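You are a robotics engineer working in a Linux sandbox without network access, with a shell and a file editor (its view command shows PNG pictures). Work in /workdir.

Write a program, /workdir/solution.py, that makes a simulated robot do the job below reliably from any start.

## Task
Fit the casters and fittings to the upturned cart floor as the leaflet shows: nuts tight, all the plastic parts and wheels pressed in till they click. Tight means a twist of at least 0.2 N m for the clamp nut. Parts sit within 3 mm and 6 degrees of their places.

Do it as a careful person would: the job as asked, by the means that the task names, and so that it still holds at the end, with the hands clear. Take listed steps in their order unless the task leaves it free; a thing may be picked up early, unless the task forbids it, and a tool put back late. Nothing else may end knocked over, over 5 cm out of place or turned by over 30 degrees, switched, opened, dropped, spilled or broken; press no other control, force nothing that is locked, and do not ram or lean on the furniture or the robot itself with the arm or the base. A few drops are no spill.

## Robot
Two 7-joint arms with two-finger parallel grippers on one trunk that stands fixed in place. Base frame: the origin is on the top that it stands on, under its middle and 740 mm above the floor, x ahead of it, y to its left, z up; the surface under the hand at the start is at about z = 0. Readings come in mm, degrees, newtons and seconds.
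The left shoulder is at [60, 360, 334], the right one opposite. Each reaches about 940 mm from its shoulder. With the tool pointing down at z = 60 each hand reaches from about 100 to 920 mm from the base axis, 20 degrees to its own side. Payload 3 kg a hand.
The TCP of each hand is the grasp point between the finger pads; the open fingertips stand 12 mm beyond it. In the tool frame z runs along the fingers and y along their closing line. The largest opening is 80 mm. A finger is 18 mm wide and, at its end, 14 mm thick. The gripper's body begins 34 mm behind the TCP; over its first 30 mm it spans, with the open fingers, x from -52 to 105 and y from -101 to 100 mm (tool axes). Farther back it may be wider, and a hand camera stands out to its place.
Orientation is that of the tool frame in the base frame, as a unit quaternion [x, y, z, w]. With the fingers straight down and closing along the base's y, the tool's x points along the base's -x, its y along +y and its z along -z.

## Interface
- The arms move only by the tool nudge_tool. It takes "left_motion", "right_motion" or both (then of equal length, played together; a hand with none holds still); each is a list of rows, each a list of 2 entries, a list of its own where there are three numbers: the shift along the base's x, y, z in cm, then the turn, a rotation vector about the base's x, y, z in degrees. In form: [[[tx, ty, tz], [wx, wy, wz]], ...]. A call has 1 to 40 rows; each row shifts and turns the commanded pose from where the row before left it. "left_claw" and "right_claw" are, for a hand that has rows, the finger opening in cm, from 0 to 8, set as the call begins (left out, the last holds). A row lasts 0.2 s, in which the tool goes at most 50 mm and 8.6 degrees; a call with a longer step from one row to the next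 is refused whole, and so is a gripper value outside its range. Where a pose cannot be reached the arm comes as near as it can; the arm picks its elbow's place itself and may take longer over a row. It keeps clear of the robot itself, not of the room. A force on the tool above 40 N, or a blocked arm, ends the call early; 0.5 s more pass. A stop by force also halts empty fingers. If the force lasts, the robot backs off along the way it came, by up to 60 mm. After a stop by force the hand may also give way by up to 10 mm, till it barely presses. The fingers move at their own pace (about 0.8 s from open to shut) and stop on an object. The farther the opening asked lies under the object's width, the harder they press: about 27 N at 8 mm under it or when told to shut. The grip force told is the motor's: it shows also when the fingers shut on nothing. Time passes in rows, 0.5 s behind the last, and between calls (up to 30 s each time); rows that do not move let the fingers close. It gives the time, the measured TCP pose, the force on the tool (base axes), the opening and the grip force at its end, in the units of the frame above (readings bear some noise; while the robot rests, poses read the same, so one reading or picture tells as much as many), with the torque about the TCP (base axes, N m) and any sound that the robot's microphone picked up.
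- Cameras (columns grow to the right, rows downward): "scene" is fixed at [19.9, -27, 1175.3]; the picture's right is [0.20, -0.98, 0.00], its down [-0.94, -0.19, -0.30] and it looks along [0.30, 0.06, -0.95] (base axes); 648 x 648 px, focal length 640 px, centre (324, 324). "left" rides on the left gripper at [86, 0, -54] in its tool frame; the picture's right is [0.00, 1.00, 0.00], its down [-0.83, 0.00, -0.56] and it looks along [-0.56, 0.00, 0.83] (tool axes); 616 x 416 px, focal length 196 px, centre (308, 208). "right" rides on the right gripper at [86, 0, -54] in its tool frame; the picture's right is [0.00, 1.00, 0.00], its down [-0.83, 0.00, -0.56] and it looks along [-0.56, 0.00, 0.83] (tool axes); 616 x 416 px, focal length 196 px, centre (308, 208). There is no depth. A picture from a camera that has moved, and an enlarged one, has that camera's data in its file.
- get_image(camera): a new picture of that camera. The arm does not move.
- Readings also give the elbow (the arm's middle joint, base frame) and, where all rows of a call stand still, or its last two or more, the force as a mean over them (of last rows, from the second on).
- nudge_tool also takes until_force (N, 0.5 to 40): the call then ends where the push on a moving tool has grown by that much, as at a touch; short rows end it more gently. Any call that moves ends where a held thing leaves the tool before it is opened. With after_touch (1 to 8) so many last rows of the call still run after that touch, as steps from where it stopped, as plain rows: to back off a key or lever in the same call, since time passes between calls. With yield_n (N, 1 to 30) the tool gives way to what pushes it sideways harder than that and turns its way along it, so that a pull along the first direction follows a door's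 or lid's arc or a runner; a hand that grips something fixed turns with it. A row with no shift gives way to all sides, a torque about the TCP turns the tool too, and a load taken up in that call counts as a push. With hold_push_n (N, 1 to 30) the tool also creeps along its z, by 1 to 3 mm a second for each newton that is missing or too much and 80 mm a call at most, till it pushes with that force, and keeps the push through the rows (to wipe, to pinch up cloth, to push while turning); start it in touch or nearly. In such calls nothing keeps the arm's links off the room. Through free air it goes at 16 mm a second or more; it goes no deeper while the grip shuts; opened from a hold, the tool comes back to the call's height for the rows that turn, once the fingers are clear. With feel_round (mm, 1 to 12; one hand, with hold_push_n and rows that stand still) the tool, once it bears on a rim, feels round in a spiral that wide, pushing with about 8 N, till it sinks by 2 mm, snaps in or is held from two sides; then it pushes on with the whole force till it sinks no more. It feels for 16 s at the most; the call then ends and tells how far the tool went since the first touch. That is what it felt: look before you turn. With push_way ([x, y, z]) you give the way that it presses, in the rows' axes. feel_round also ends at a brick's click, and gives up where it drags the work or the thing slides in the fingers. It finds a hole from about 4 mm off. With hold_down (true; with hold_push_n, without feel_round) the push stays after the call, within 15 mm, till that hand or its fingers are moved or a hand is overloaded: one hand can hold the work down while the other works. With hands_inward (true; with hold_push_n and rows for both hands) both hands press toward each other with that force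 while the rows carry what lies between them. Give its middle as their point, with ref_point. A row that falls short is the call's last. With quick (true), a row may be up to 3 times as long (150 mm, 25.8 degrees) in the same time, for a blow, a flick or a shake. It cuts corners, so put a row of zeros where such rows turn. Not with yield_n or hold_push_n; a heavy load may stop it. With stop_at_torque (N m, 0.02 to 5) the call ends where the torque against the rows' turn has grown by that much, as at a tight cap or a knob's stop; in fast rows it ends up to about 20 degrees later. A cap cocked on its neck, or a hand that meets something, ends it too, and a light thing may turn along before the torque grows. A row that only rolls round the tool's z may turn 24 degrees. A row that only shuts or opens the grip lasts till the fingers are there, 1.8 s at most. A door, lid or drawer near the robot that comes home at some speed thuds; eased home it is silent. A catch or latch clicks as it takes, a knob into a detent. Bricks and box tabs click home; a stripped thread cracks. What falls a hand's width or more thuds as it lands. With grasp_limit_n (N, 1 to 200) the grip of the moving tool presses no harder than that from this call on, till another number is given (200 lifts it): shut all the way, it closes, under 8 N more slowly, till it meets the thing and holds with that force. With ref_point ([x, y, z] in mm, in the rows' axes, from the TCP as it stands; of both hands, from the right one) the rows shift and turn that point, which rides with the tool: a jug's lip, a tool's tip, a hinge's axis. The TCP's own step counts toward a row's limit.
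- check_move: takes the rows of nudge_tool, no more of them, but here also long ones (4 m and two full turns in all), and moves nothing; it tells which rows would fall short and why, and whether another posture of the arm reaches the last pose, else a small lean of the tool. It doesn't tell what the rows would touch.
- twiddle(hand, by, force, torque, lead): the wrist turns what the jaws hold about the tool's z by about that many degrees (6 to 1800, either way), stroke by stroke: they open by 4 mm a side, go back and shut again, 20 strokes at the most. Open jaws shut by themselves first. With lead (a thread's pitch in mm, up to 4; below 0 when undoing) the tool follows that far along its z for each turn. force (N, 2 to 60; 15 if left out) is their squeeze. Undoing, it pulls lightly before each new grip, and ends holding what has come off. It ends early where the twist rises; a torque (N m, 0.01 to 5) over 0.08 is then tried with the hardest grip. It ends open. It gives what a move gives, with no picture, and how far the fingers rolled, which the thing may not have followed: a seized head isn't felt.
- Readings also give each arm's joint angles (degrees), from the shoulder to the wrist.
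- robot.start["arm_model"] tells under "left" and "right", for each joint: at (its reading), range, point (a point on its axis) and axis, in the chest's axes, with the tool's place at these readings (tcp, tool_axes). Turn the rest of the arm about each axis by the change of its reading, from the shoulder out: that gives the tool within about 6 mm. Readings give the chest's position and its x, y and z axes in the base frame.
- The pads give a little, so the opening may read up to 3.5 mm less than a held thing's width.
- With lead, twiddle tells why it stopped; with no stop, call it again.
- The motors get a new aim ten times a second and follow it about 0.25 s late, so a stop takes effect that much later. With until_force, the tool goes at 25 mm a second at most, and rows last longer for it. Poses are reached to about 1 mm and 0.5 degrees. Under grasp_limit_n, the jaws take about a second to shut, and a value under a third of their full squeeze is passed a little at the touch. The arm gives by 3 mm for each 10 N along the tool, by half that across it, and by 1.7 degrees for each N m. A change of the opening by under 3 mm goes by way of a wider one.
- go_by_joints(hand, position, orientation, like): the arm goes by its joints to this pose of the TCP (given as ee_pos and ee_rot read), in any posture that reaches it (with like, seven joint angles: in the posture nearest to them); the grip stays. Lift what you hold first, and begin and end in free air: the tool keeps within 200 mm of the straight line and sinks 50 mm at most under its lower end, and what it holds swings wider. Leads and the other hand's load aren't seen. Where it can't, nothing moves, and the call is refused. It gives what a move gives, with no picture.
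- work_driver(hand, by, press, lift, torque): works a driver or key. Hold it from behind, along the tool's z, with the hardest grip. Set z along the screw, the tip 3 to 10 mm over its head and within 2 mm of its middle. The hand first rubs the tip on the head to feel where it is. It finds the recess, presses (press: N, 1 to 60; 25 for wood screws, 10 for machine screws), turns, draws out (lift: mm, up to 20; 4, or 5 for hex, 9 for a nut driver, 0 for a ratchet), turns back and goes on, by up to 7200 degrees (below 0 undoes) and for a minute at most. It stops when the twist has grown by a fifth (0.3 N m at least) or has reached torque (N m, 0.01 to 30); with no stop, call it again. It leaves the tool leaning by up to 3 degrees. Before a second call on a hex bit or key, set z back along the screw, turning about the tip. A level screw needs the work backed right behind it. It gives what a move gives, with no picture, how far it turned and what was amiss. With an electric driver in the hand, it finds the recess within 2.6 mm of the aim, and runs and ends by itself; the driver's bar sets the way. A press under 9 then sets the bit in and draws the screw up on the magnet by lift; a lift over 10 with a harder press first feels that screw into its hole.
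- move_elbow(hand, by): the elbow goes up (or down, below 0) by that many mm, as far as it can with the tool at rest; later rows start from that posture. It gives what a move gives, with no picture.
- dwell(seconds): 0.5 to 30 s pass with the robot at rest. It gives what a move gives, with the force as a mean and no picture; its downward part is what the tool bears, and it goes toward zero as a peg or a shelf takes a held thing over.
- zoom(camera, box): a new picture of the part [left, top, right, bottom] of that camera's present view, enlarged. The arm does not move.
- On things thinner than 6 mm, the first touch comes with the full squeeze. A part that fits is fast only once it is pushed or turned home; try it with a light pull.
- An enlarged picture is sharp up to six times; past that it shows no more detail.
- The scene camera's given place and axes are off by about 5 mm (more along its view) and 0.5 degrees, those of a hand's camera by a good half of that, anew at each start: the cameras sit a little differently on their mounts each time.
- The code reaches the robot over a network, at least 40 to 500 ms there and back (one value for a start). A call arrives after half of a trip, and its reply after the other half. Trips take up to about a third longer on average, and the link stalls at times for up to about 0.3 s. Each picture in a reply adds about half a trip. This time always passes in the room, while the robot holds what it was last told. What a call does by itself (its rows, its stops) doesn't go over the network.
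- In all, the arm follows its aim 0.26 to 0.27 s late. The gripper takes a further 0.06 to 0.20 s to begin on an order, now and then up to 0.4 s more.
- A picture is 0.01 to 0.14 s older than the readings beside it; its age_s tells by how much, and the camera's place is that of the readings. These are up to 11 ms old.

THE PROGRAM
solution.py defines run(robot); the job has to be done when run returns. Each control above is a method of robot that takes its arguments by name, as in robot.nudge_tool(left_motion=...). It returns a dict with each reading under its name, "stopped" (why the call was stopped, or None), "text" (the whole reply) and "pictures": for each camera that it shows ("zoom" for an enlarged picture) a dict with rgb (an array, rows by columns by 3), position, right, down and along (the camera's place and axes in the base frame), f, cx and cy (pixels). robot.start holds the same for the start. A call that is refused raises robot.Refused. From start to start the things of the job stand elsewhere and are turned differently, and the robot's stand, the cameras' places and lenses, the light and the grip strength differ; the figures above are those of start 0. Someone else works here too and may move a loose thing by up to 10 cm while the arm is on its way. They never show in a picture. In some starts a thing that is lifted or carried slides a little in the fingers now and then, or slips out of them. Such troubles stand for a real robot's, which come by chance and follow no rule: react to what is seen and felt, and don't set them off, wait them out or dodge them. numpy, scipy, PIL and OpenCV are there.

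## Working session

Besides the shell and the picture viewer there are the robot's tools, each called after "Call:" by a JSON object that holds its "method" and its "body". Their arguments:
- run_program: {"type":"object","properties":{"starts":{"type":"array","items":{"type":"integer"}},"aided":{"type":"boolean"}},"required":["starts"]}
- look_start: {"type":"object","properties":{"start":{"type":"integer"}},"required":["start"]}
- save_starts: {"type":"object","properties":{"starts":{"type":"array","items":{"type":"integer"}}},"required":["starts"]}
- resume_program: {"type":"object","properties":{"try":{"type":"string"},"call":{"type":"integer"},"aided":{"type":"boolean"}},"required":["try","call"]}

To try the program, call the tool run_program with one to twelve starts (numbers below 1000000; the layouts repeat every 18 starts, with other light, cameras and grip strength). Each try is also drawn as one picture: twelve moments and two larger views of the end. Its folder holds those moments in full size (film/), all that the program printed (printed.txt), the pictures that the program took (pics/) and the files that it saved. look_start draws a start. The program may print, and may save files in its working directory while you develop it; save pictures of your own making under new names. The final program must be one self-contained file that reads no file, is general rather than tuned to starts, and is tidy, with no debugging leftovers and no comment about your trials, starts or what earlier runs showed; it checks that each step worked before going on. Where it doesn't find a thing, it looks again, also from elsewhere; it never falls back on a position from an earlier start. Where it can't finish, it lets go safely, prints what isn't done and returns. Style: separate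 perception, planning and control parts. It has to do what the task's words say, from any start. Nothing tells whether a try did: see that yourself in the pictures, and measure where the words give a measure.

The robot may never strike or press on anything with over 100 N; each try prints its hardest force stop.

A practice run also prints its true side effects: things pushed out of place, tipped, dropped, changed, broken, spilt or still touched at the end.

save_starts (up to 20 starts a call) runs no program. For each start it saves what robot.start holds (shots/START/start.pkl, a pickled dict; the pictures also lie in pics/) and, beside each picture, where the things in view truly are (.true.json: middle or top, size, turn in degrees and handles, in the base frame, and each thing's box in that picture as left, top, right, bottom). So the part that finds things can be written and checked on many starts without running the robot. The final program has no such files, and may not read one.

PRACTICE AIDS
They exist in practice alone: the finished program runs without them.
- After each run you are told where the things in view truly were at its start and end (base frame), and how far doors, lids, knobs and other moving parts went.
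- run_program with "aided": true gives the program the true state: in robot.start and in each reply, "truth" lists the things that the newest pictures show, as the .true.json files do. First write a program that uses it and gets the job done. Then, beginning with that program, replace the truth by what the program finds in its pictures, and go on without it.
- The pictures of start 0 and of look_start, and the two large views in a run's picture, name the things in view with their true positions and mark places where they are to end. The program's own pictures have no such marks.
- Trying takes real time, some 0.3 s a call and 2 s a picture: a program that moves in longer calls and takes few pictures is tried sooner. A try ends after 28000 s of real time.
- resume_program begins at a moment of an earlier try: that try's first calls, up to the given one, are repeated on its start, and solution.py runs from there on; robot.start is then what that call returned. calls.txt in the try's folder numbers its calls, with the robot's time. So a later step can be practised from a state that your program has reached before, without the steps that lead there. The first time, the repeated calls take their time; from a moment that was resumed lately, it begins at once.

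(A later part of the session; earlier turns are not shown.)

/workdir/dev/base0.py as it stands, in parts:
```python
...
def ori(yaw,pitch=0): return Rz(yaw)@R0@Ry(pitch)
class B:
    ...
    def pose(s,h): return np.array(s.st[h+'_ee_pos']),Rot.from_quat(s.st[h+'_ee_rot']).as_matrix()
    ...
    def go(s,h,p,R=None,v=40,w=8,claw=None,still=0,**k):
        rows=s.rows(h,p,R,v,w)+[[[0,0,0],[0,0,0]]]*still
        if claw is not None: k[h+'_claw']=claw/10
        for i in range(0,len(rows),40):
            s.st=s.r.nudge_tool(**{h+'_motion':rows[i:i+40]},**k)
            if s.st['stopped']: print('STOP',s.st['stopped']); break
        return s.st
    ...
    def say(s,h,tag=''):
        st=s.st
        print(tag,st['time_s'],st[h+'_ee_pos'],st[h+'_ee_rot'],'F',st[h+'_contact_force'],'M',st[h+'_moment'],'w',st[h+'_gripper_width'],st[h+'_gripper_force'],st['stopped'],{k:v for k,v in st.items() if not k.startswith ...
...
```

View /workdir/view/a.png

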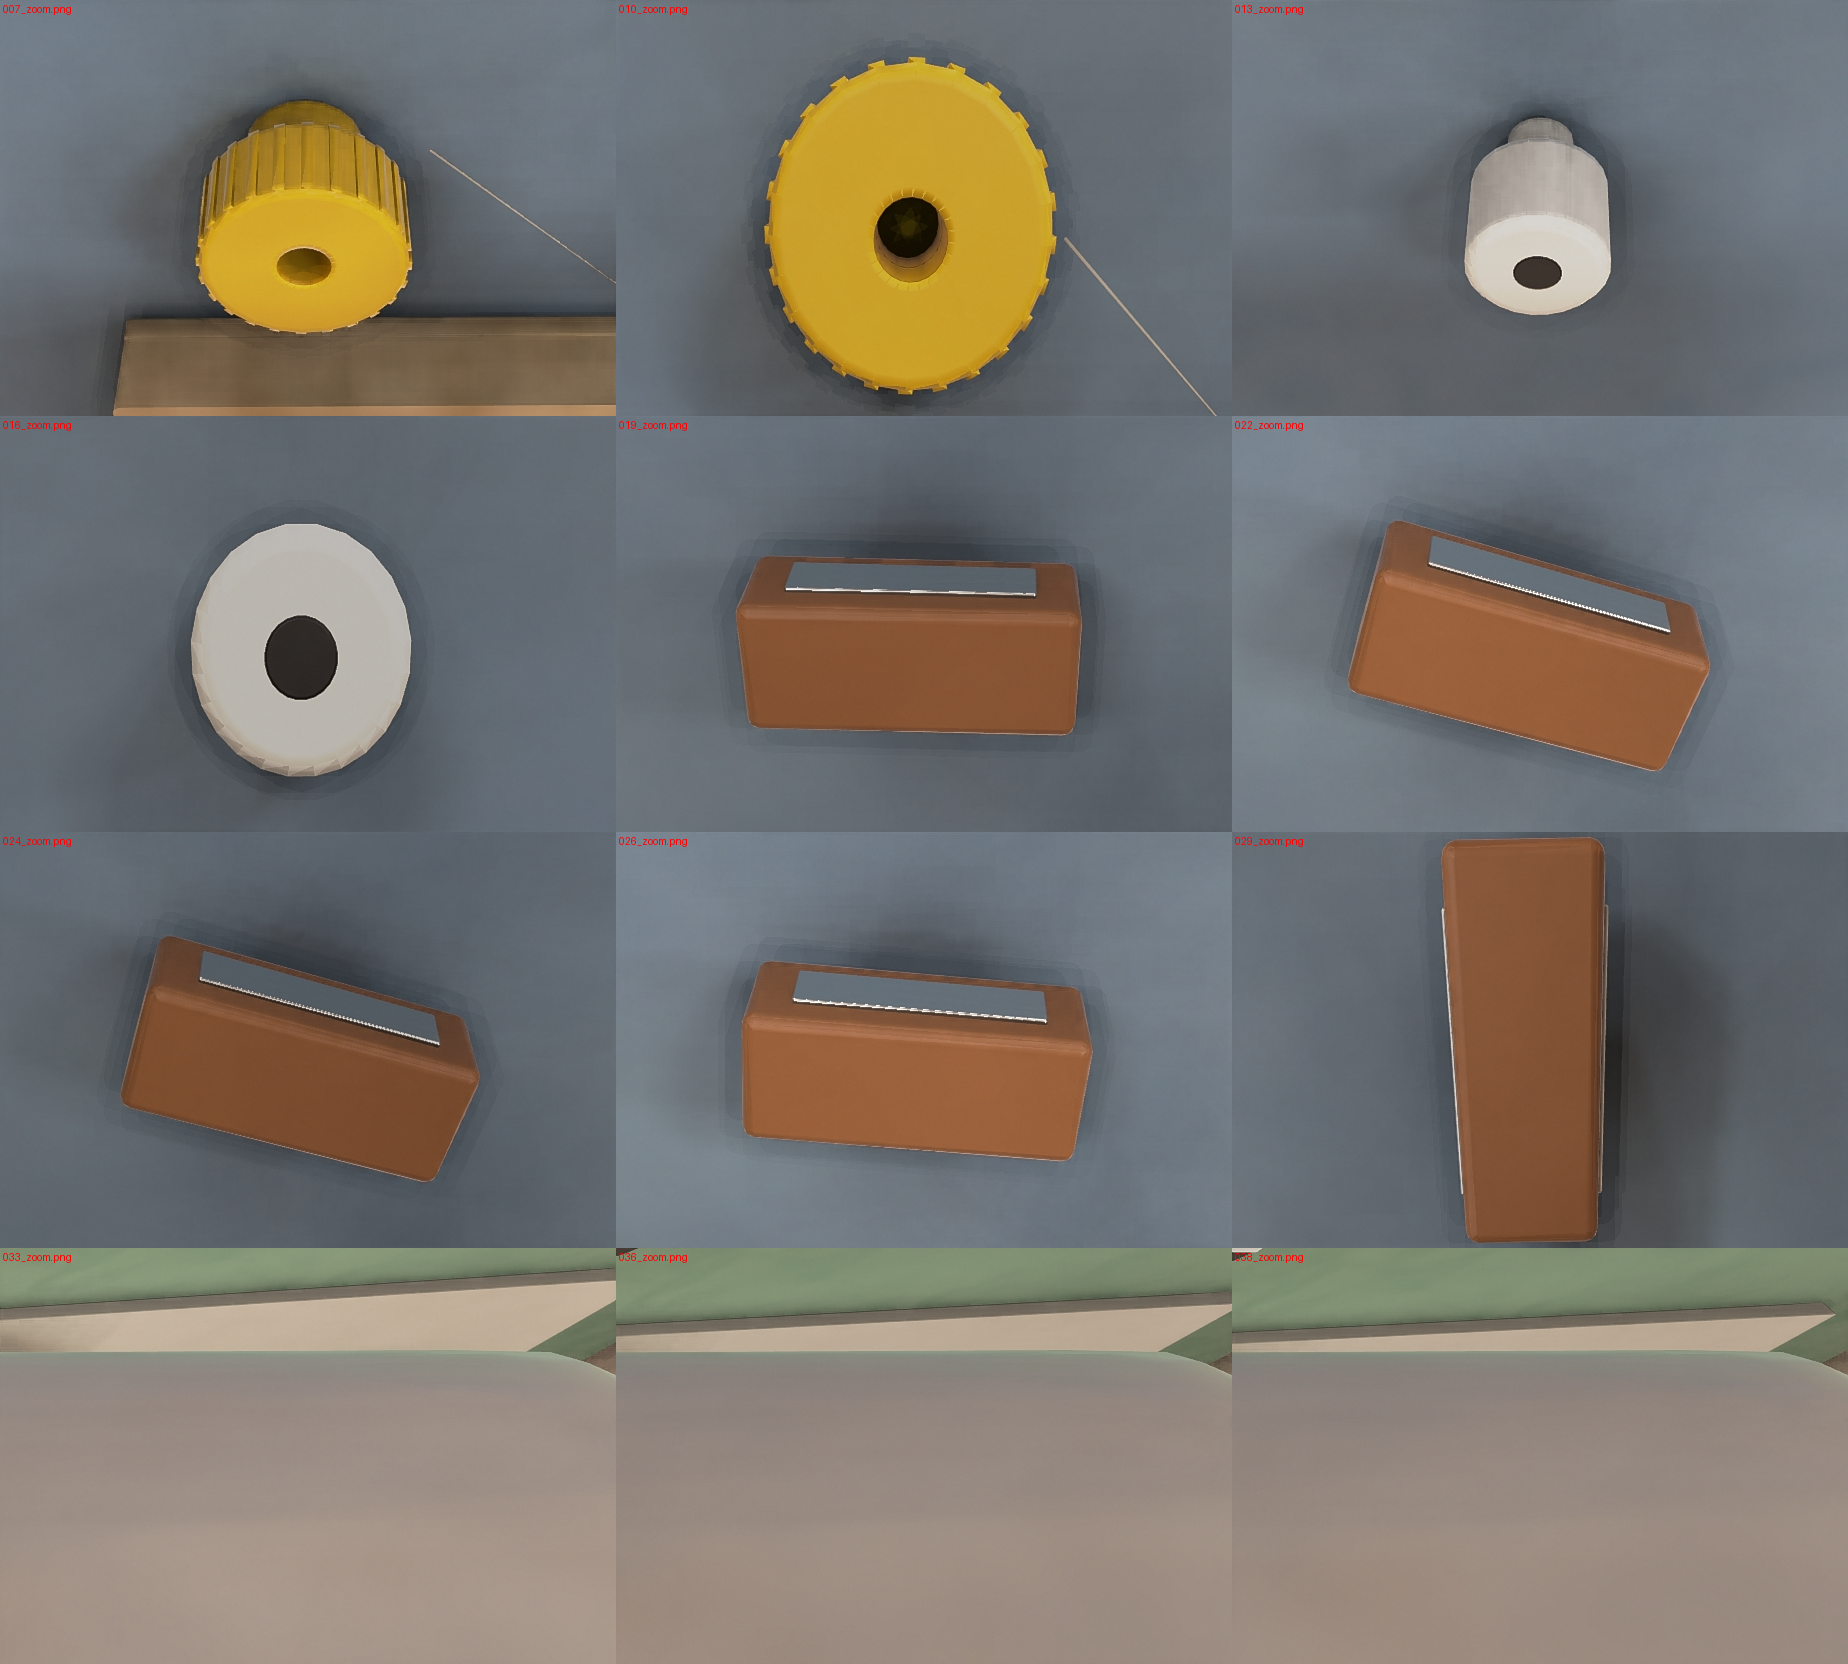

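View /workdir/view/b.png

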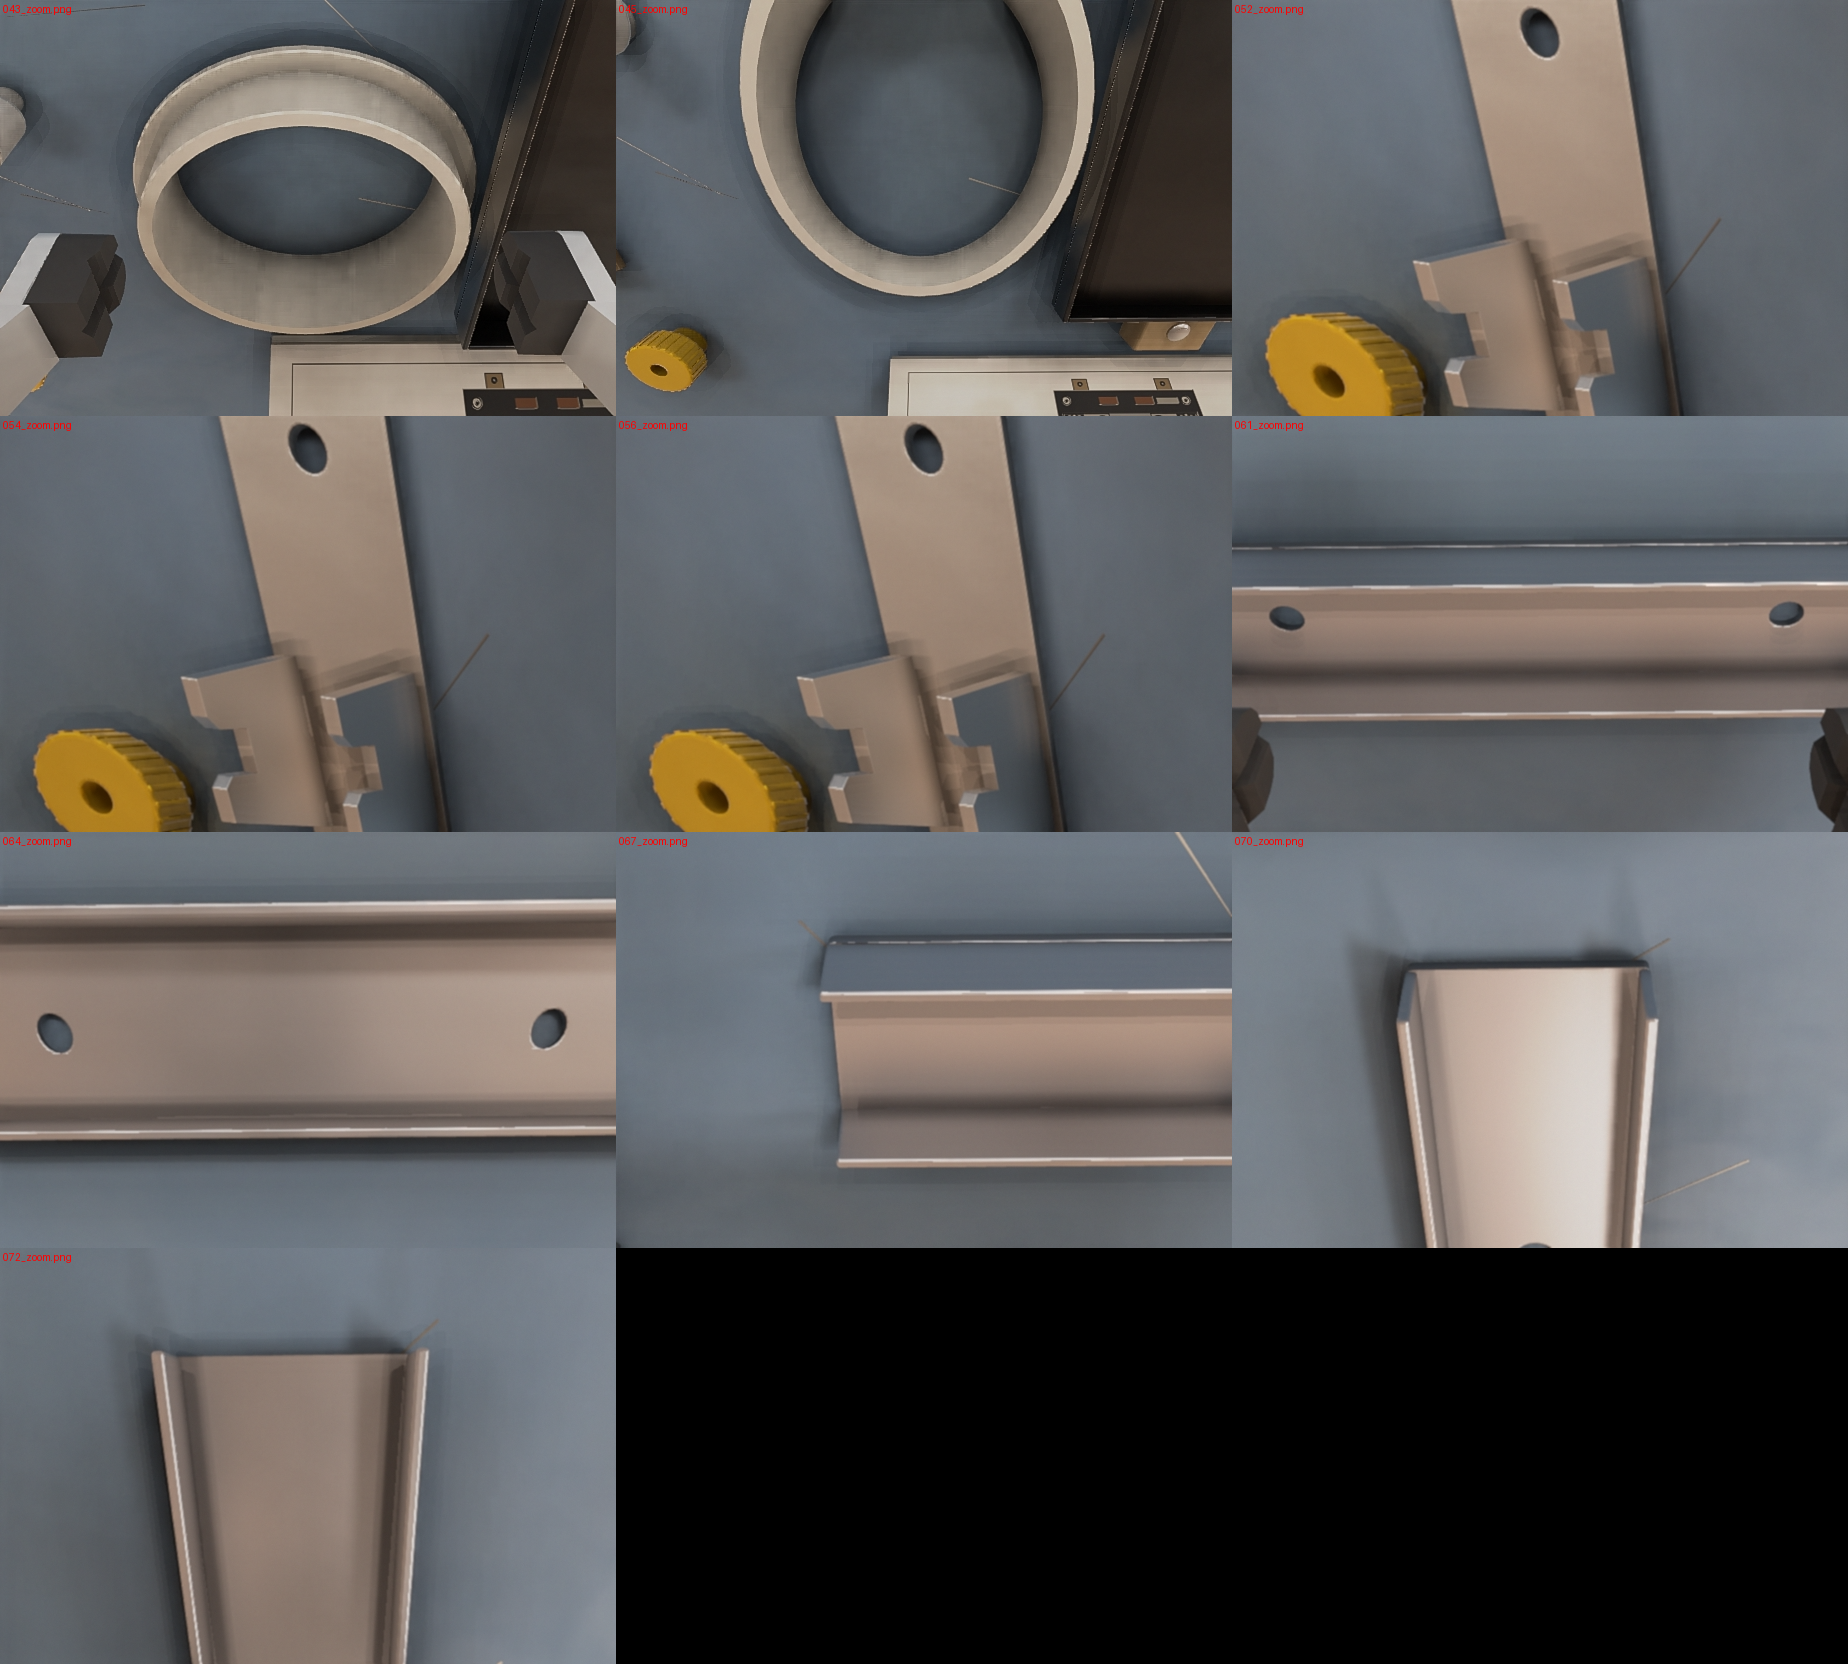

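```bash
cd /workdir; cat > dev/e2.py <<'E'
def run(robot):
    b=B(robot); t0=time.time()
    b.go('left',[400,500,250],ori(0)); b.go('right',[400,-300,150],ori(0))
    def chk(h,p,R,tag=''):
        p0,Ra=b.pose(h)
        rows=[[((np.array(p)-p0)/10).tolist(),Rot.from_matrix(R@Ra.T).as_rotvec(degrees=True).tolist()]]
        t=time.time(); r=robot.check_move(**{h+'_motion':rows}); print(tag,h,p,'%.1fs'%(time.time()-t),r['text'])
    for x in (340,300,260,220,180):
        for yaw,pitch in ((0,0),(90,0),(170,0),(0,-25),(0,25),(90,0)):
            if x in(340,) and yaw: continue
            chk('right',[x,-360,15],ori(yaw,pitch),f'{yaw},{pitch}')
    for p in ([72,-63,12],[116,-53,40],[99,-239,18],[168,-347,18],[146,-260,18],[215,-565,15]):
        for h in ('right','left'):
            for yaw in (0,90,-90,-170):
                chk(h,p,ori(yaw),f'{yaw}')
    b.go('right',[250,-360,70],ori(0)); print(b.st['text'])
    print(robot.move_elbow(hand='right',by=-150)['text'])
    b.st=robot.dwell(seconds=0.5); print(b.st['text'])
    b.go('right',[250,-360,70],ori(0)); print(b.st['text'])
    print('real',time.time()-t0)
E
cat dev/base0.py dev/e2.py > solution.py
```

```text
(no output)
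```

Call:
{"method": "run_program", "body": {"starts": [2]}}

```text
start 2: the program ran to its end; ended at 40 s after 81 calls; force stops 0; side effects: none; picture: runs/005_start2/film.png
truly, at the start (base frame, mm): axle rail middle [391.0, 520.0, 7.0], turned -90.0 degrees; axle rail middle [547.0, 497.0, 7.0], turned -109.0 degrees; caster fork middle [195.0, 193.0, 20.0], turned -102.0 degrees; caster fork middle [311.0, 266.0, 20.0], turned -75.0 degrees; caster fork middle [435.0, 293.0, 20.0], turned -44.0 degrees; caster fork middle [240.0, 428.0, 20.0], turned 106.0 degrees; canister ring middle [483.0, -98.0, 14.0], turned -91.0 degrees; door catch middle [370.0, -125.0, 13.0], turned -8.0 degrees; door catch middle [279.0, -424.0, 13.0], turned 81.0 degrees; pivot bush middle [453.0, -183.0, 12.0], turned 11.0 degrees; pivot bush middle [338.0, -404.0, 12.0], turned -143.0 degrees; clamp nut middle [158.0, -5.0, 11.0], turned 60.0 degrees; clamp nut middle [221.0, 131.0, 11.0], turned -58.0 degrees; clamp nut middle [359.0, -294.0, 11.0], turned 88.0 degrees; clamp nut middle [567.0, -212.0, 11.0], turned -2.0 degrees; small wheel middle [141.0, -150.0, 25.0], turned 10.0 degrees
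truly, at the end (base frame, mm): axle rail middle [391.0, 520.0, 7.0], turned -90.0 degrees; axle rail middle [547.0, 497.0, 7.0], turned -109.0 degrees; caster fork middle [195.0, 193.0, 20.0], turned -102.0 degrees; caster fork middle [311.0, 266.0, 20.0], turned -75.0 degrees; caster fork middle [435.0, 293.0, 20.0], turned -44.0 degrees; caster fork middle [240.0, 428.0, 20.0], turned 106.0 degrees; canister ring middle [483.0, -98.0, 14.0], turned -91.0 degrees; door catch middle [370.0, -125.0, 13.0], turned -8.0 degrees; door catch middle [279.0, -424.0, 13.0], turned 81.0 degrees; pivot bush middle [453.0, -183.0, 12.0], turned 11.0 degrees; pivot bush middle [338.0, -404.0, 12.0], turned -143.0 degrees; clamp nut middle [158.0, -5.0, 11.0], turned 60.0 degrees; clamp nut middle [221.0, 131.0, 11.0], turned -58.0 degrees; clamp nut middle [359.0, -294.0, 11.0], turned 88.0 degrees; clamp nut middle [567.0, -212.0, 11.0], turned -2.0 degrees; small wheel middle [216.0, 50.0, 25.0], turned -85.0 degrees
, 1.0, 0.0], [0.0, 0.0, 1.0]]
time_s: 37.2
left_ee_pos: [400.3, 498.4, 248.5]
left_ee_rot: [0.0, 1.0, 0.0, 0.0]
left_contact_force: [0.2, -1.1, 0.6]
left_moment: [0.03, -0.03, 0.0]
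left_gripper_width: 80.3
left_gripper_force: 0.1
left_joint angles: [-16.1, -25.2, -6.4, 157.7, -3.7, 47.4, -19.4]
left_elbow: [-0.8, 352.5, 654.0]
right_ee_pos: [318.4, -331.4, 107.7]
right_ee_rot: [0.0, 1.0, 0.0, 0.0]
right_contact_force: [-0.1, -0.1, -0.5]
right_moment: [0.01, -0.01, -0.01]
right_gripper_width: 79.9
right_gripper_force: 0.1
right_joint angles: [-50.6, -58.0, 86.5, 173.7, 82.6, 58.6, -43.2]
right_elbow: [-44.2, -102.3, 507.1]
right hand out of reach, approached as far as the arm can: row 1
chest position: [0.3, -0.2, 334.1]
chest axes: [[1.0, 0.0, 0.0], [0.0, 1.0, 0.0], [0.0, 0.0, 1.0]]
time_s: 38.6
left_ee_pos: [400.3, 498.4, 248.5]
left_ee_rot: [0.0, 1.0, 0.0, 0.0]
left_contact_force: [-0.6, -0.5, 0.1]
left_mean force: [-0.1, -0.01, -0.08]
left_moment: [0.0, 0.0, 0.01]
left_gripper_width: 80.3
left_gripper_force: 0.1
left_joint angles: [-16.1, -25.2, -6.4, 157.7, -3.7, 47.4, -19.4]
left_elbow: [-0.8, 352.5, 654.0]
right_ee_pos: [318.4, -331.4, 107.7]
right_ee_rot: [0.0, 1.0, 0.0, 0.0]
right_contact_force: [0.1, 0.1, -0.6]
right_mean force: [0.22, 0.03, 0.16]
right_moment: [0.02, 0.01, 0.02]
right_gripper_width: 79.9
right_gripper_force: 0.1
right_joint angles: [-50.6, -58.0, 86.5, 173.7, 82.6, 58.6, -43.2]
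right_elbow: [-44.2, -102.3, 507.1]
chest position: [0.3, -0.2, 334.1]
chest axes: [[1.0, 0.0, 0.0], [0.0, 1.0, 0.0], [0.0, 0.0, 1.0]]
time_s: 39.7
left_ee_pos: [400.3, 498.4, 248.5]
left_ee_rot: [0.0, 1.0, 0.0, 0.0]
left_contact_force: [-0.7, 0.5, -0.5]
left_moment: [-0.02, -0.01, 0.02]
left_gripper_width: 80.3
left_gripper_force: 0.1
left_joint angles: [-16.1, -25.2, -6.4, 157.7, -3.7, 47.4, -19.4]
left_elbow: [-0.8, 352.5, 654.0]
right_ee_pos: [318.4, -331.4, 107.7]
right_ee_rot: [0.0, 1.0, 0.0, 0.0]
right_contact_force: [-0.2, -0.3, 0.0]
right_moment: [-0.02, -0.01, 0.04]
right_gripper_width: 79.9
right_gripper_force: 0.0
right_joint angles: [-50.6, -58.0, 86.5, 173.7, 82.6, 58.6, -43.2]
right_elbow: [-44.2, -102.3, 507.1]
right hand out of reach, approached as far as the arm can: row 1 (row 1: joint 4 at its end (1 is at the shoulder); short by 27.0 mm and 0.0 degrees)
right joints allow a turn about the tool's z of: [0.0, -160.0]
chest position: [0.3, -0.2, 334.1]
chest axes: [[1.0, 0.0, 0.0], [0.0, 1.0, 0.0], [0.0, 0.0, 1.0]]
real 75.55118584632874
```

```bash
cd /workdir; cat runs/005_start2/printed.txt | sed 's/hand would fall short: row 1 (row 1://; s/the arm would meet/meets/; s/reaches the last pose/reaches/' | grep -v '^left_\|^chest'
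```

```text
0,0 right [340, -360, 15] 0.5s every row is in reach
0,-25 right [340, -360, 15] 0.6s every row is in reach
0,25 right [340, -360, 15] 0.4s every row is in reach
0,0 right [300, -360, 15] 1.3s every row is in reach
90,0 right [300, -360, 15] 0.7s every row is in reach
170,0 right [300, -360, 15] 1.0s right  meets the robot's body; short by 20.0 mm and 18.0 degrees; another posture of the arm reaches)
0,-25 right [300, -360, 15] 0.5s every row is in reach
0,25 right [300, -360, 15] 0.4s every row is in reach
90,0 right [300, -360, 15] 0.7s every row is in reach
0,0 right [260, -360, 15] 0.6s right  meets the robot's body; short by 20.0 mm and 0.0 degrees; no clear posture reaches from here; it does with the tool turned by [-11.0, 11.0, 0.0] degrees about the base axes)
90,0 right [260, -360, 15] 0.7s right  meets the robot's body; short by 10.0 mm and 4.0 degrees; no clear posture reaches from here; it does with the tool turned by [-11.0, 11.0, 0.0] degrees about the base axes)
170,0 right [260, -360, 15] 1.0s right  joint 4, 7 at its end (1 is at the shoulder); short by 25.0 mm and 20.0 degrees; another posture of the arm reaches)
0,-25 right [260, -360, 15] 0.7s right  meets the robot's body; short by 71.0 mm and 9.0 degrees; no clear posture reaches from here)
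0,25 right [260, -360, 15] 0.4s every row is in reach
90,0 right [260, -360, 15] 0.6s right  meets the robot's body; short by 10.0 mm and 4.0 degrees; no clear posture reaches from here; it does with the tool turned by [-11.0, 11.0, 0.0] degrees about the base axes)
0,0 right [220, -360, 15] 0.5s right  joint 4 at its end (1 is at the shoulder); short by 111.0 mm and 0.0 degrees; no clear posture reaches from here)
90,0 right [220, -360, 15] 0.6s right  joint 4 at its end (1 is at the shoulder); short by 116.0 mm and 44.0 degrees; no clear posture reaches from here)
170,0 right [220, -360, 15] 1.4s right  joint 4 at its end (1 is at the shoulder); short by 115.0 mm and 83.0 degrees; another posture of the arm reaches)
0,-25 right [220, -360, 15] 0.6s right  joint 4 at its end (1 is at the shoulder); short by 147.0 mm and 16.0 degrees; no clear posture reaches from here)
0,25 right [220, -360, 15] 0.6s right  meets the robot's body; short by 24.0 mm and 3.0 degrees; no clear posture reaches from here; it does with the tool turned by [-10.0, 11.0, 4.0] degrees about the base axes)
90,0 right [220, -360, 15] 0.6s right  joint 4 at its end (1 is at the shoulder); short by 116.0 mm and 44.0 degrees; no clear posture reaches from here)
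0,0 right [180, -360, 15] 0.5s right  joint 4 at its end (1 is at the shoulder); short by 160.0 mm and 0.0 degrees; no clear posture reaches from here)
90,0 right [180, -360, 15] 0.6s right  meets the robot's body; short by 164.0 mm and 55.0 degrees; no clear posture reaches from here)
170,0 right [180, -360, 15] 0.9s right  meets the robot's body; short by 162.0 mm and 104.0 degrees; no clear posture reaches from here)
0,-25 right [180, -360, 15] 0.7s right  joint 4 at its end (1 is at the shoulder); short by 187.0 mm and 18.0 degrees; no clear posture reaches from here)
0,25 right [180, -360, 15] 0.6s right  meets the robot's body; short by 83.0 mm and 8.0 degrees; no clear posture reaches from here; it does with the tool turned by [0.0, 30.0, 0.0] degrees about the base axes)
90,0 right [180, -360, 15] 0.7s right  meets the robot's body; short by 164.0 mm and 55.0 degrees; no clear posture reaches from here)
0 right [72, -63, 12] 0.7s right  meets the robot's body; short by 75.0 mm and 0.0 degrees; another posture of the arm reaches)
90 right [72, -63, 12] 0.9s right  meets the robot's body; short by 76.0 mm and 16.0 degrees; no clear posture reaches from here; it does with the tool turned by [11.0, 11.0, 0.0] degrees about the base axes)
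-90 right [72, -63, 12] 0.8s right  meets the robot's body; short by 75.0 mm and 15.0 degrees; no clear posture reaches from here; it does with the tool turned by [11.0, 11.0, 0.0] degrees about the base axes)
-170 right [72, -63, 12] 0.8s right  joint 4, 7 at its end (1 is at the shoulder); short by 139.0 mm and 55.0 degrees; no clear posture reaches from here; it does with the tool turned by [-3.0, 15.0, 0.0] degrees about the base axes)
0 left [72, -63, 12] 1.5s left  meets the robot's body; short by 527.0 mm and 0.0 degrees; another posture of the arm reaches)
90 left [72, -63, 12] 0.7s left  meets the robot's body; short by 527.0 mm and 68.0 degrees; no clear posture reaches from here; it does with the tool turned by [11.0, 11.0, 0.0] degrees about the base axes)
-90 left [72, -63, 12] 0.8s left  meets the robot's body; short by 526.0 mm and 68.0 degrees; no clear posture reaches from here; it does with the tool turned by [11.0, 11.0, 0.0] degrees about the base axes)
-170 left [72, -63, 12] 0.9s left  meets the robot's body; short by 528.0 mm and 130.0 degrees; no clear posture reaches from here; it does with the tool turned by [-3.0, 15.0, 0.0] degrees about the base axes)
0 right [116, -53, 40] 0.8s right  meets the robot's body; short by 42.0 mm and 0.0 degrees; another posture of the arm reaches)
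90 right [116, -53, 40] 0.8s right  meets the robot's body; short by 45.0 mm and 10.0 degrees; another posture of the arm reaches)
-90 right [116, -53, 40] 0.6s right  meets the robot's body; short by 43.0 mm and 10.0 degrees; another posture of the arm reaches)
-170 right [116, -53, 40] 0.8s right  joint 7 at its end (1 is at the shoulder); short by 124.0 mm and 54.0 degrees; another posture of the arm reaches)
0 left [116, -53, 40] 0.8s left  meets the robot's body; short by 472.0 mm and 0.0 degrees; another posture of the arm reaches)
90 left [116, -53, 40] 0.8s left  meets the robot's body; short by 472.0 mm and 65.0 degrees; another posture of the arm reaches)
-90 left [116, -53, 40] 0.9s left  meets the robot's body; short by 473.0 mm and 65.0 degrees; another posture of the arm reaches)
-170 left [116, -53, 40] 1.0s left  meets the robot's body; short by 477.0 mm and 124.0 degrees; another posture of the arm reaches)
0 right [99, -239, 18] 0.7s right  meets the robot's body; short by 232.0 mm and 0.0 degrees; no clear posture reaches from here)
90 right [99, -239, 18] 0.7s right  joint 4 at its end (1 is at the shoulder); short by 232.0 mm and 62.0 degrees; no clear posture reaches from here)
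-90 right [99, -239, 18] 1.2s right  joint 4 at its end (1 is at the shoulder); short by 231.0 mm and 61.0 degrees; no clear posture reaches from here)
-170 right [99, -239, 18] 0.7s right  meets the robot's body; short by 232.0 mm and 118.0 degrees; no clear posture reaches from here)
0 left [99, -239, 18] 1.0s left  meets the robot's body; short by 352.0 mm and 0.0 degrees; no clear posture reaches from here)
90 left [99, -239, 18] 1.1s left  meets the robot's body; short by 354.0 mm and 38.0 degrees; no clear posture reaches from here)
-90 left [99, -239, 18] 1.2s left  meets the robot's body; short by 349.0 mm and 38.0 degrees; no clear posture reaches from here)
-170 left [99, -239, 18] 1.2s left  meets the robot's body; short by 341.0 mm and 70.0 degrees; no clear posture reaches from here)
0 right [168, -347, 18] 0.6s right  joint 4 at its end (1 is at the shoulder); short by 169.0 mm and 0.0 degrees; no clear posture reaches from here)
90 right [168, -347, 18] 0.7s right  joint 4 at its end (1 is at the shoulder); short by 173.0 mm and 57.0 degrees; no clear posture reaches from here)
-90 right [168, -347, 18] 0.6s right  joint 4 at its end (1 is at the shoulder); short by 173.0 mm and 57.0 degrees; no clear posture reaches from here)
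-170 right [168, -347, 18] 0.9s right  meets the robot's body; short by 171.0 mm and 107.0 degrees; no clear posture reaches from here)
0 left [168, -347, 18] 1.3s left  meets the robot's body; short by 103.0 mm and 0.0 degrees; no clear posture reaches from here)
90 left [168, -347, 18] 1.3s left  meets the robot's body; short by 150.0 mm and 15.0 degrees; no clear posture reaches from here)
-90 left [168, -347, 18] 1.3s left  meets the robot's body; short by 122.0 mm and 12.0 degrees; no clear posture reaches from here)
-170 left [168, -347, 18] 1.3s left  meets the robot's body; short by 83.0 mm and 15.0 degrees; no clear posture reaches from here)
0 right [146, -260, 18] 1.3s right  joint 4 at its end (1 is at the shoulder); short by 180.0 mm and 0.0 degrees; no clear posture reaches from here)
90 right [146, -260, 18] 0.7s right  joint 4 at its end (1 is at the shoulder); short by 184.0 mm and 56.0 degrees; no clear posture reaches from here)
-90 right [146, -260, 18] 0.6s right  joint 4 at its end (1 is at the shoulder); short by 183.0 mm and 56.0 degrees; no clear posture reaches from here; it does with the tool turned by [-30.0, 0.0, 0.0] degrees about the base axes)
-170 right [146, -260, 18] 0.6s right  joint 4 at its end (1 is at the shoulder); short by 181.0 mm and 106.0 degrees; no clear posture reaches from here)
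0 left [146, -260, 18] 0.9s left  meets the robot's body; short by 58.0 mm and 0.0 degrees; no clear posture reaches from here)
90 left [146, -260, 18] 1.1s left  meets the robot's body; short by 117.0 mm and 13.0 degrees; no clear posture reaches from here)
-90 left [146, -260, 18] 1.2s left  meets the robot's body; short by 22.0 mm and 2.0 degrees; no clear posture reaches from here)
-170 left [146, -260, 18] 1.4s left  meets the robot's body; short by 40.0 mm and 8.0 degrees; no clear posture reaches from here)
0 right [215, -565, 15] 0.7s every row is in reach
90 right [215, -565, 15] 0.7s every row is in reach
-90 right [215, -565, 15] 0.7s every row is in reach
-170 right [215, -565, 15] 0.9s every row is in reach
0 left [215, -565, 15] 1.7s left  meets the other arm; short by 428.0 mm and 0.0 degrees; no clear posture reaches from here)
90 left [215, -565, 15] 1.5s left  meets the other arm; short by 428.0 mm and 35.0 degrees; no clear posture reaches from here)
-90 left [215, -565, 15] 2.0s left  meets the other arm; short by 428.0 mm and 35.0 degrees; no clear posture reaches from here)
-170 left [215, -565, 15] 1.5s left  meets the other arm; short by 428.0 mm and 66.0 degrees; no clear posture reaches from here)
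time_s: 36.0
right_ee_pos: [318.2, -331.5, 107.6]
right_ee_rot: [0.0, 1.0, 0.0, 0.002]
right_contact_force: [0.6, -0.6, 0.1]
right_moment: [0.01, 0.01, 0.04]
right_gripper_width: 79.9
right_gripper_force: 0.1
right_joint angles: [-50.1, -54.7, 85.4, 173.9, 81.3, 55.3, -42.8]
right_elbow: [-39.5, -110.5, 521.7]
right hand out of reach, approached as far as the arm can: row 3 (row 3: joint 4 at its end (1 is at the shoulder); short by 10.0 mm and 0.0 degrees)
right joints allow a turn about the tool's z of: [60.0, -160.0]
time_s: 37.2
right_ee_pos: [318.4, -331.4, 107.7]
right_ee_rot: [0.0, 1.0, 0.0, 0.0]
right_contact_force: [-0.1, -0.1, -0.5]
right_moment: [0.01, -0.01, -0.01]
right_gripper_width: 79.9
right_gripper_force: 0.1
right_joint angles: [-50.6, -58.0, 86.5, 173.7, 82.6, 58.6, -43.2]
right_elbow: [-44.2, -102.3, 507.1]
right hand out of reach, approached as far as the arm can: row 1
time_s: 38.6
right_ee_pos: [318.4, -331.4, 107.7]
right_ee_rot: [0.0, 1.0, 0.0, 0.0]
right_contact_force: [0.1, 0.1, -0.6]
right_mean force: [0.22, 0.03, 0.16]
right_moment: [0.02, 0.01, 0.02]
right_gripper_width: 79.9
right_gripper_force: 0.1
right_joint angles: [-50.6, -58.0, 86.5, 173.7, 82.6, 58.6, -43.2]
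right_elbow: [-44.2, -102.3, 507.1]
time_s: 39.7
right_ee_pos: [318.4, -331.4, 107.7]
right_ee_rot: [0.0, 1.0, 0.0, 0.0]
right_contact_force: [-0.2, -0.3, 0.0]
right_moment: [-0.02, -0.01, 0.04]
right_gripper_width: 79.9
right_gripper_force: 0.0
right_joint angles: [-50.6, -58.0, 86.5, 173.7, 82.6, 58.6, -43.2]
right_elbow: [-44.2, -102.3, 507.1]
right hand out of reach, approached as far as the arm can: row 1 (row 1: joint 4 at its end (1 is at the shoulder); short by 27.0 mm and 0.0 degrees)
right joints allow a turn about the tool's z of: [0.0, -160.0]
real 75.55118584632874
```

```bash
cd /workdir; cat > dev/e3.py <<'E'
import re
def run(robot):
    b=B(robot); t0=time.time()
    b.go('left',[400,500,250],ori(0)); b.go('right',[450,-360,200],ori(0))
    def chk(h,ps,tag=''):
        p0,Ra=b.pose(h); rows=[]
        for p,R in ps:
            rows.append([((np.array(p)-p0)/10).tolist(),Rot.from_matrix(R@Ra.T).as_rotvec(degrees=True).tolist()]); p0=np.array(p,float); Ra=R
        r=robot.check_move(**{h+'_motion':rows}); t=r['text']
        m=re.search(r'\(row (\d+): ([^;]*); short by ([\d.]+) mm and ([\d.]+)',t)
        print(tag,m.groups() if m else t)
    base=np.array([60,-360,0.])
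    def pol(az,r,z): return base+[r*np.cos(np.radians(az)),r*np.sin(np.radians(az)),z]
    print('near arm, radial, to r=60')
    for az in (0,40,70,-50):
        for pitch in (30,45,60,70):
            R=ori(az,pitch)
            chk('right',[(pol(az,380,150),ori(az,pitch/2)),(pol(az,300,18),R),(pol(az,60,18),R)],f'az{az} pitch{pitch}')
    print('yaw off radial')
    for dy in (-60,-45,-30,30,45,60):
        for pitch in (45,60):
            R=ori(dy,pitch)
            chk('right',[(pol(0,380,150),ori(dy,pitch/2)),(pol(0,300,18),R),(pol(0,60,18),R)],f'dyaw{dy} pitch{pitch}')
    b.go('right',[450,-560,250],ori(-30)); b.go('right',[200,-800,250],ori(-70))
    b.go('left',[450,100,250],ori(0)); b.go('left',[400,-150,200],ori(0))
    print('far arm, to r=60')
    for az in (0,40,70):
        for yaw,pitch in ((az,0),(az+90,0),(az-180,0),(az,30),(az,50),(az-180,-20)):
            if yaw>125: yaw-=360
            R=ori(yaw,pitch)
            chk('left',[(pol(az,300,150),ori(yaw/2,0)),(pol(az,300,150),ori(yaw,pitch)),(pol(az,260,18),R),(pol(az,60,18),R)],f'az{az} yaw{yaw} pitch{pitch}')
    print('post: to r=0')
    b.go('left',[400,100,200],ori(0))
    for az in (0,60):
        for yaw,pitch in ((az,0),(az-90,0),(az-180,0),(az,30),(az,50)):
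          for z in (18,150):
            R=ori(yaw,pitch); u=np.array([np.cos(np.radians(az)),np.sin(np.radians(az)),0])
            chk('left',[([350,0,150],ori(yaw/2,0)),([350,0,150],ori(yaw,pitch)),(u*200+[0,0,z],R),([0,0,z],R)],f'az{az} yaw{yaw} pitch{pitch} z{z}')
    b.go('left',[400,400,250],ori(0))
    # touch the table with tilt
    b.go('right',[450,-560,250],ori(0)); 
    for pitch in (0,30,50,60,70,80,-15,-25,-35):
        b.go('right',[480,-520,110],ori(0,pitch))
        b.go('right',[480,-520,-10],v=5,until_force=3); b.say('right',f'pitch {pitch}')
        b.go('right',b.pose('right')[0]+[0,0,60])
    print('real',time.time()-t0)
E
cat dev/base0.py dev/e3.py > solution.py
```

```text
(no output)
```

Call:
{"method": "run_program", "body": {"starts": [2]}}

```text
start 2: the program ran to its end; ended at 119 s after 102 calls; force stops 1, the hardest at 40 N; side effects: none; picture: runs/006_start2/film.png
truly, at the start (base frame, mm): axle rail middle [391.0, 520.0, 7.0], turned -90.0 degrees; axle rail middle [547.0, 497.0, 7.0], turned -109.0 degrees; caster fork middle [195.0, 193.0, 20.0], turned -102.0 degrees; caster fork middle [311.0, 266.0, 20.0], turned -75.0 degrees; caster fork middle [435.0, 293.0, 20.0], turned -44.0 degrees; caster fork middle [240.0, 428.0, 20.0], turned 106.0 degrees; canister ring middle [483.0, -98.0, 14.0], turned -91.0 degrees; door catch middle [370.0, -125.0, 13.0], turned -8.0 degrees; door catch middle [279.0, -424.0, 13.0], turned 81.0 degrees; pivot bush middle [453.0, -183.0, 12.0], turned 11.0 degrees; pivot bush middle [338.0, -404.0, 12.0], turned -143.0 degrees; clamp nut middle [158.0, -5.0, 11.0], turned 60.0 degrees; clamp nut middle [221.0, 131.0, 11.0], turned -58.0 degrees; clamp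 nut middle [359.0, -294.0, 11.0], turned 88.0 degrees; clamp nut middle [567.0, -212.0, 11.0], turned -2.0 degrees; small wheel middle [141.0, -150.0, 25.0], turned 10.0 degrees
truly, at the end (base frame, mm): axle rail middle [391.0, 520.0, 7.0], turned -90.0 degrees; axle rail middle [547.0, 497.0, 7.0], turned -109.0 degrees; caster fork middle [195.0, 193.0, 20.0], turned -102.0 degrees; caster fork middle [311.0, 266.0, 20.0], turned -75.0 degrees; caster fork middle [435.0, 293.0, 20.0], turned -44.0 degrees; caster fork middle [240.0, 428.0, 20.0], turned 106.0 degrees; canister ring middle [483.0, -98.0, 14.0], turned -91.0 degrees; door catch middle [370.0, -125.0, 13.0], turned -8.0 degrees; door catch middle [279.0, -424.0, 13.0], turned 81.0 degrees; pivot bush middle [453.0, -183.0, 12.0], turned 11.0 degrees; pivot bush middle [338.0, -404.0, 12.0], turned -143.0 degrees; clamp nut middle [158.0, -5.0, 11.0], turned 60.0 degrees; clamp nut middle [221.0, 131.0, 11.0], turned -58.0 degrees; clamp nut middle [359.0, -294.0, 11.0], turned 88.0 degrees; clamp nut middle [567.0, -212.0, 11.0], turned -2.0 degrees; small wheel middle [141.0, -150.0, 25.0], turned 10.0 degrees
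9, 0.03] w 79.9 0.1 stopped in row 20 (right hand): the force on the tool changed by as much as was asked; the commanded pose now lies on the row's line, as far along as the tool got {}
STOP stopped in row 17 (right hand): the force on the tool changed by as much as was asked; the commanded pose now lies on the row's line, as far along as the tool got
pitch 70 85.3 [479.6, -521.5, 33.4] [0.0, 0.82, -0.001, -0.573] F [0.6, -0.4, 0.9] M [0.04, -0.08, 0.03] w 79.9 0.0 stopped in row 17 (right hand): the force on the tool changed by as much as was asked; the commanded pose now lies on the row's line, as far along as the tool got {}
STOP stopped in row 15 (right hand): the force on the tool changed by as much as was asked; the commanded pose now lies on the row's line, as far along as the tool got
pitch 80 91.9 [480.1, -520.0, 43.6] [0.0, 0.766, -0.002, -0.643] F [1.0, 1.1, -0.2] M [-0.02, -0.01, 0.02] w 79.9 0.1 stopped in row 15 (right hand): the force on the tool changed by as much as was asked; the commanded pose now lies on the row's line, as far along as the tool got {}
STOP stopped in row 21 (right hand): the force on the tool changed by as much as was asked; the commanded pose now lies on the row's line, as far along as the tool got
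pitch -15 101.5 [480.5, -520.5, 14.3] [-0.003, 0.992, 0.002, 0.129] F [0.1, 0.0, 1.5] M [-0.06, 0.03, 0.0] w 79.9 0.0 stopped in row 21 (right hand): the force on the tool changed by as much as was asked; the commanded pose now lies on the row's line, as far along as the tool got {}
STOP stopped in row 22 (right hand): the force on the tool changed by as much as was asked; the commanded pose now lies on the row's line, as far along as the tool got
pitch -25 109.4 [480.8, -520.0, 15.1] [0.001, 0.976, 0.0, 0.217] F [0.3, 0.8, 0.9] M [-0.01, 0.03, 0.02] w 79.8 0.1 stopped in row 22 (right hand): the force on the tool changed by as much as was asked; the commanded pose now lies on the row's line, as far along as the tool got {}
STOP stopped in row 22 (right hand): the force on the tool passed its limit at 40 N (the readings are from after the stop); the commanded pose is now the measured one
pitch -35 117.2 [478.3, -519.8, 15.3] [-0.001, 0.954, 0.0, 0.301] F [0.1, 0.2, 0.0] M [0.01, -0.01, 0.0] w 79.9 0.1 stopped in row 22 (right hand): the force on the tool passed its limit at 40 N (the readings are from after the stop); the commanded pose is now the measured one {'stops so far': '1, the hardest at 40 N'}
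real 167.498521566391
```

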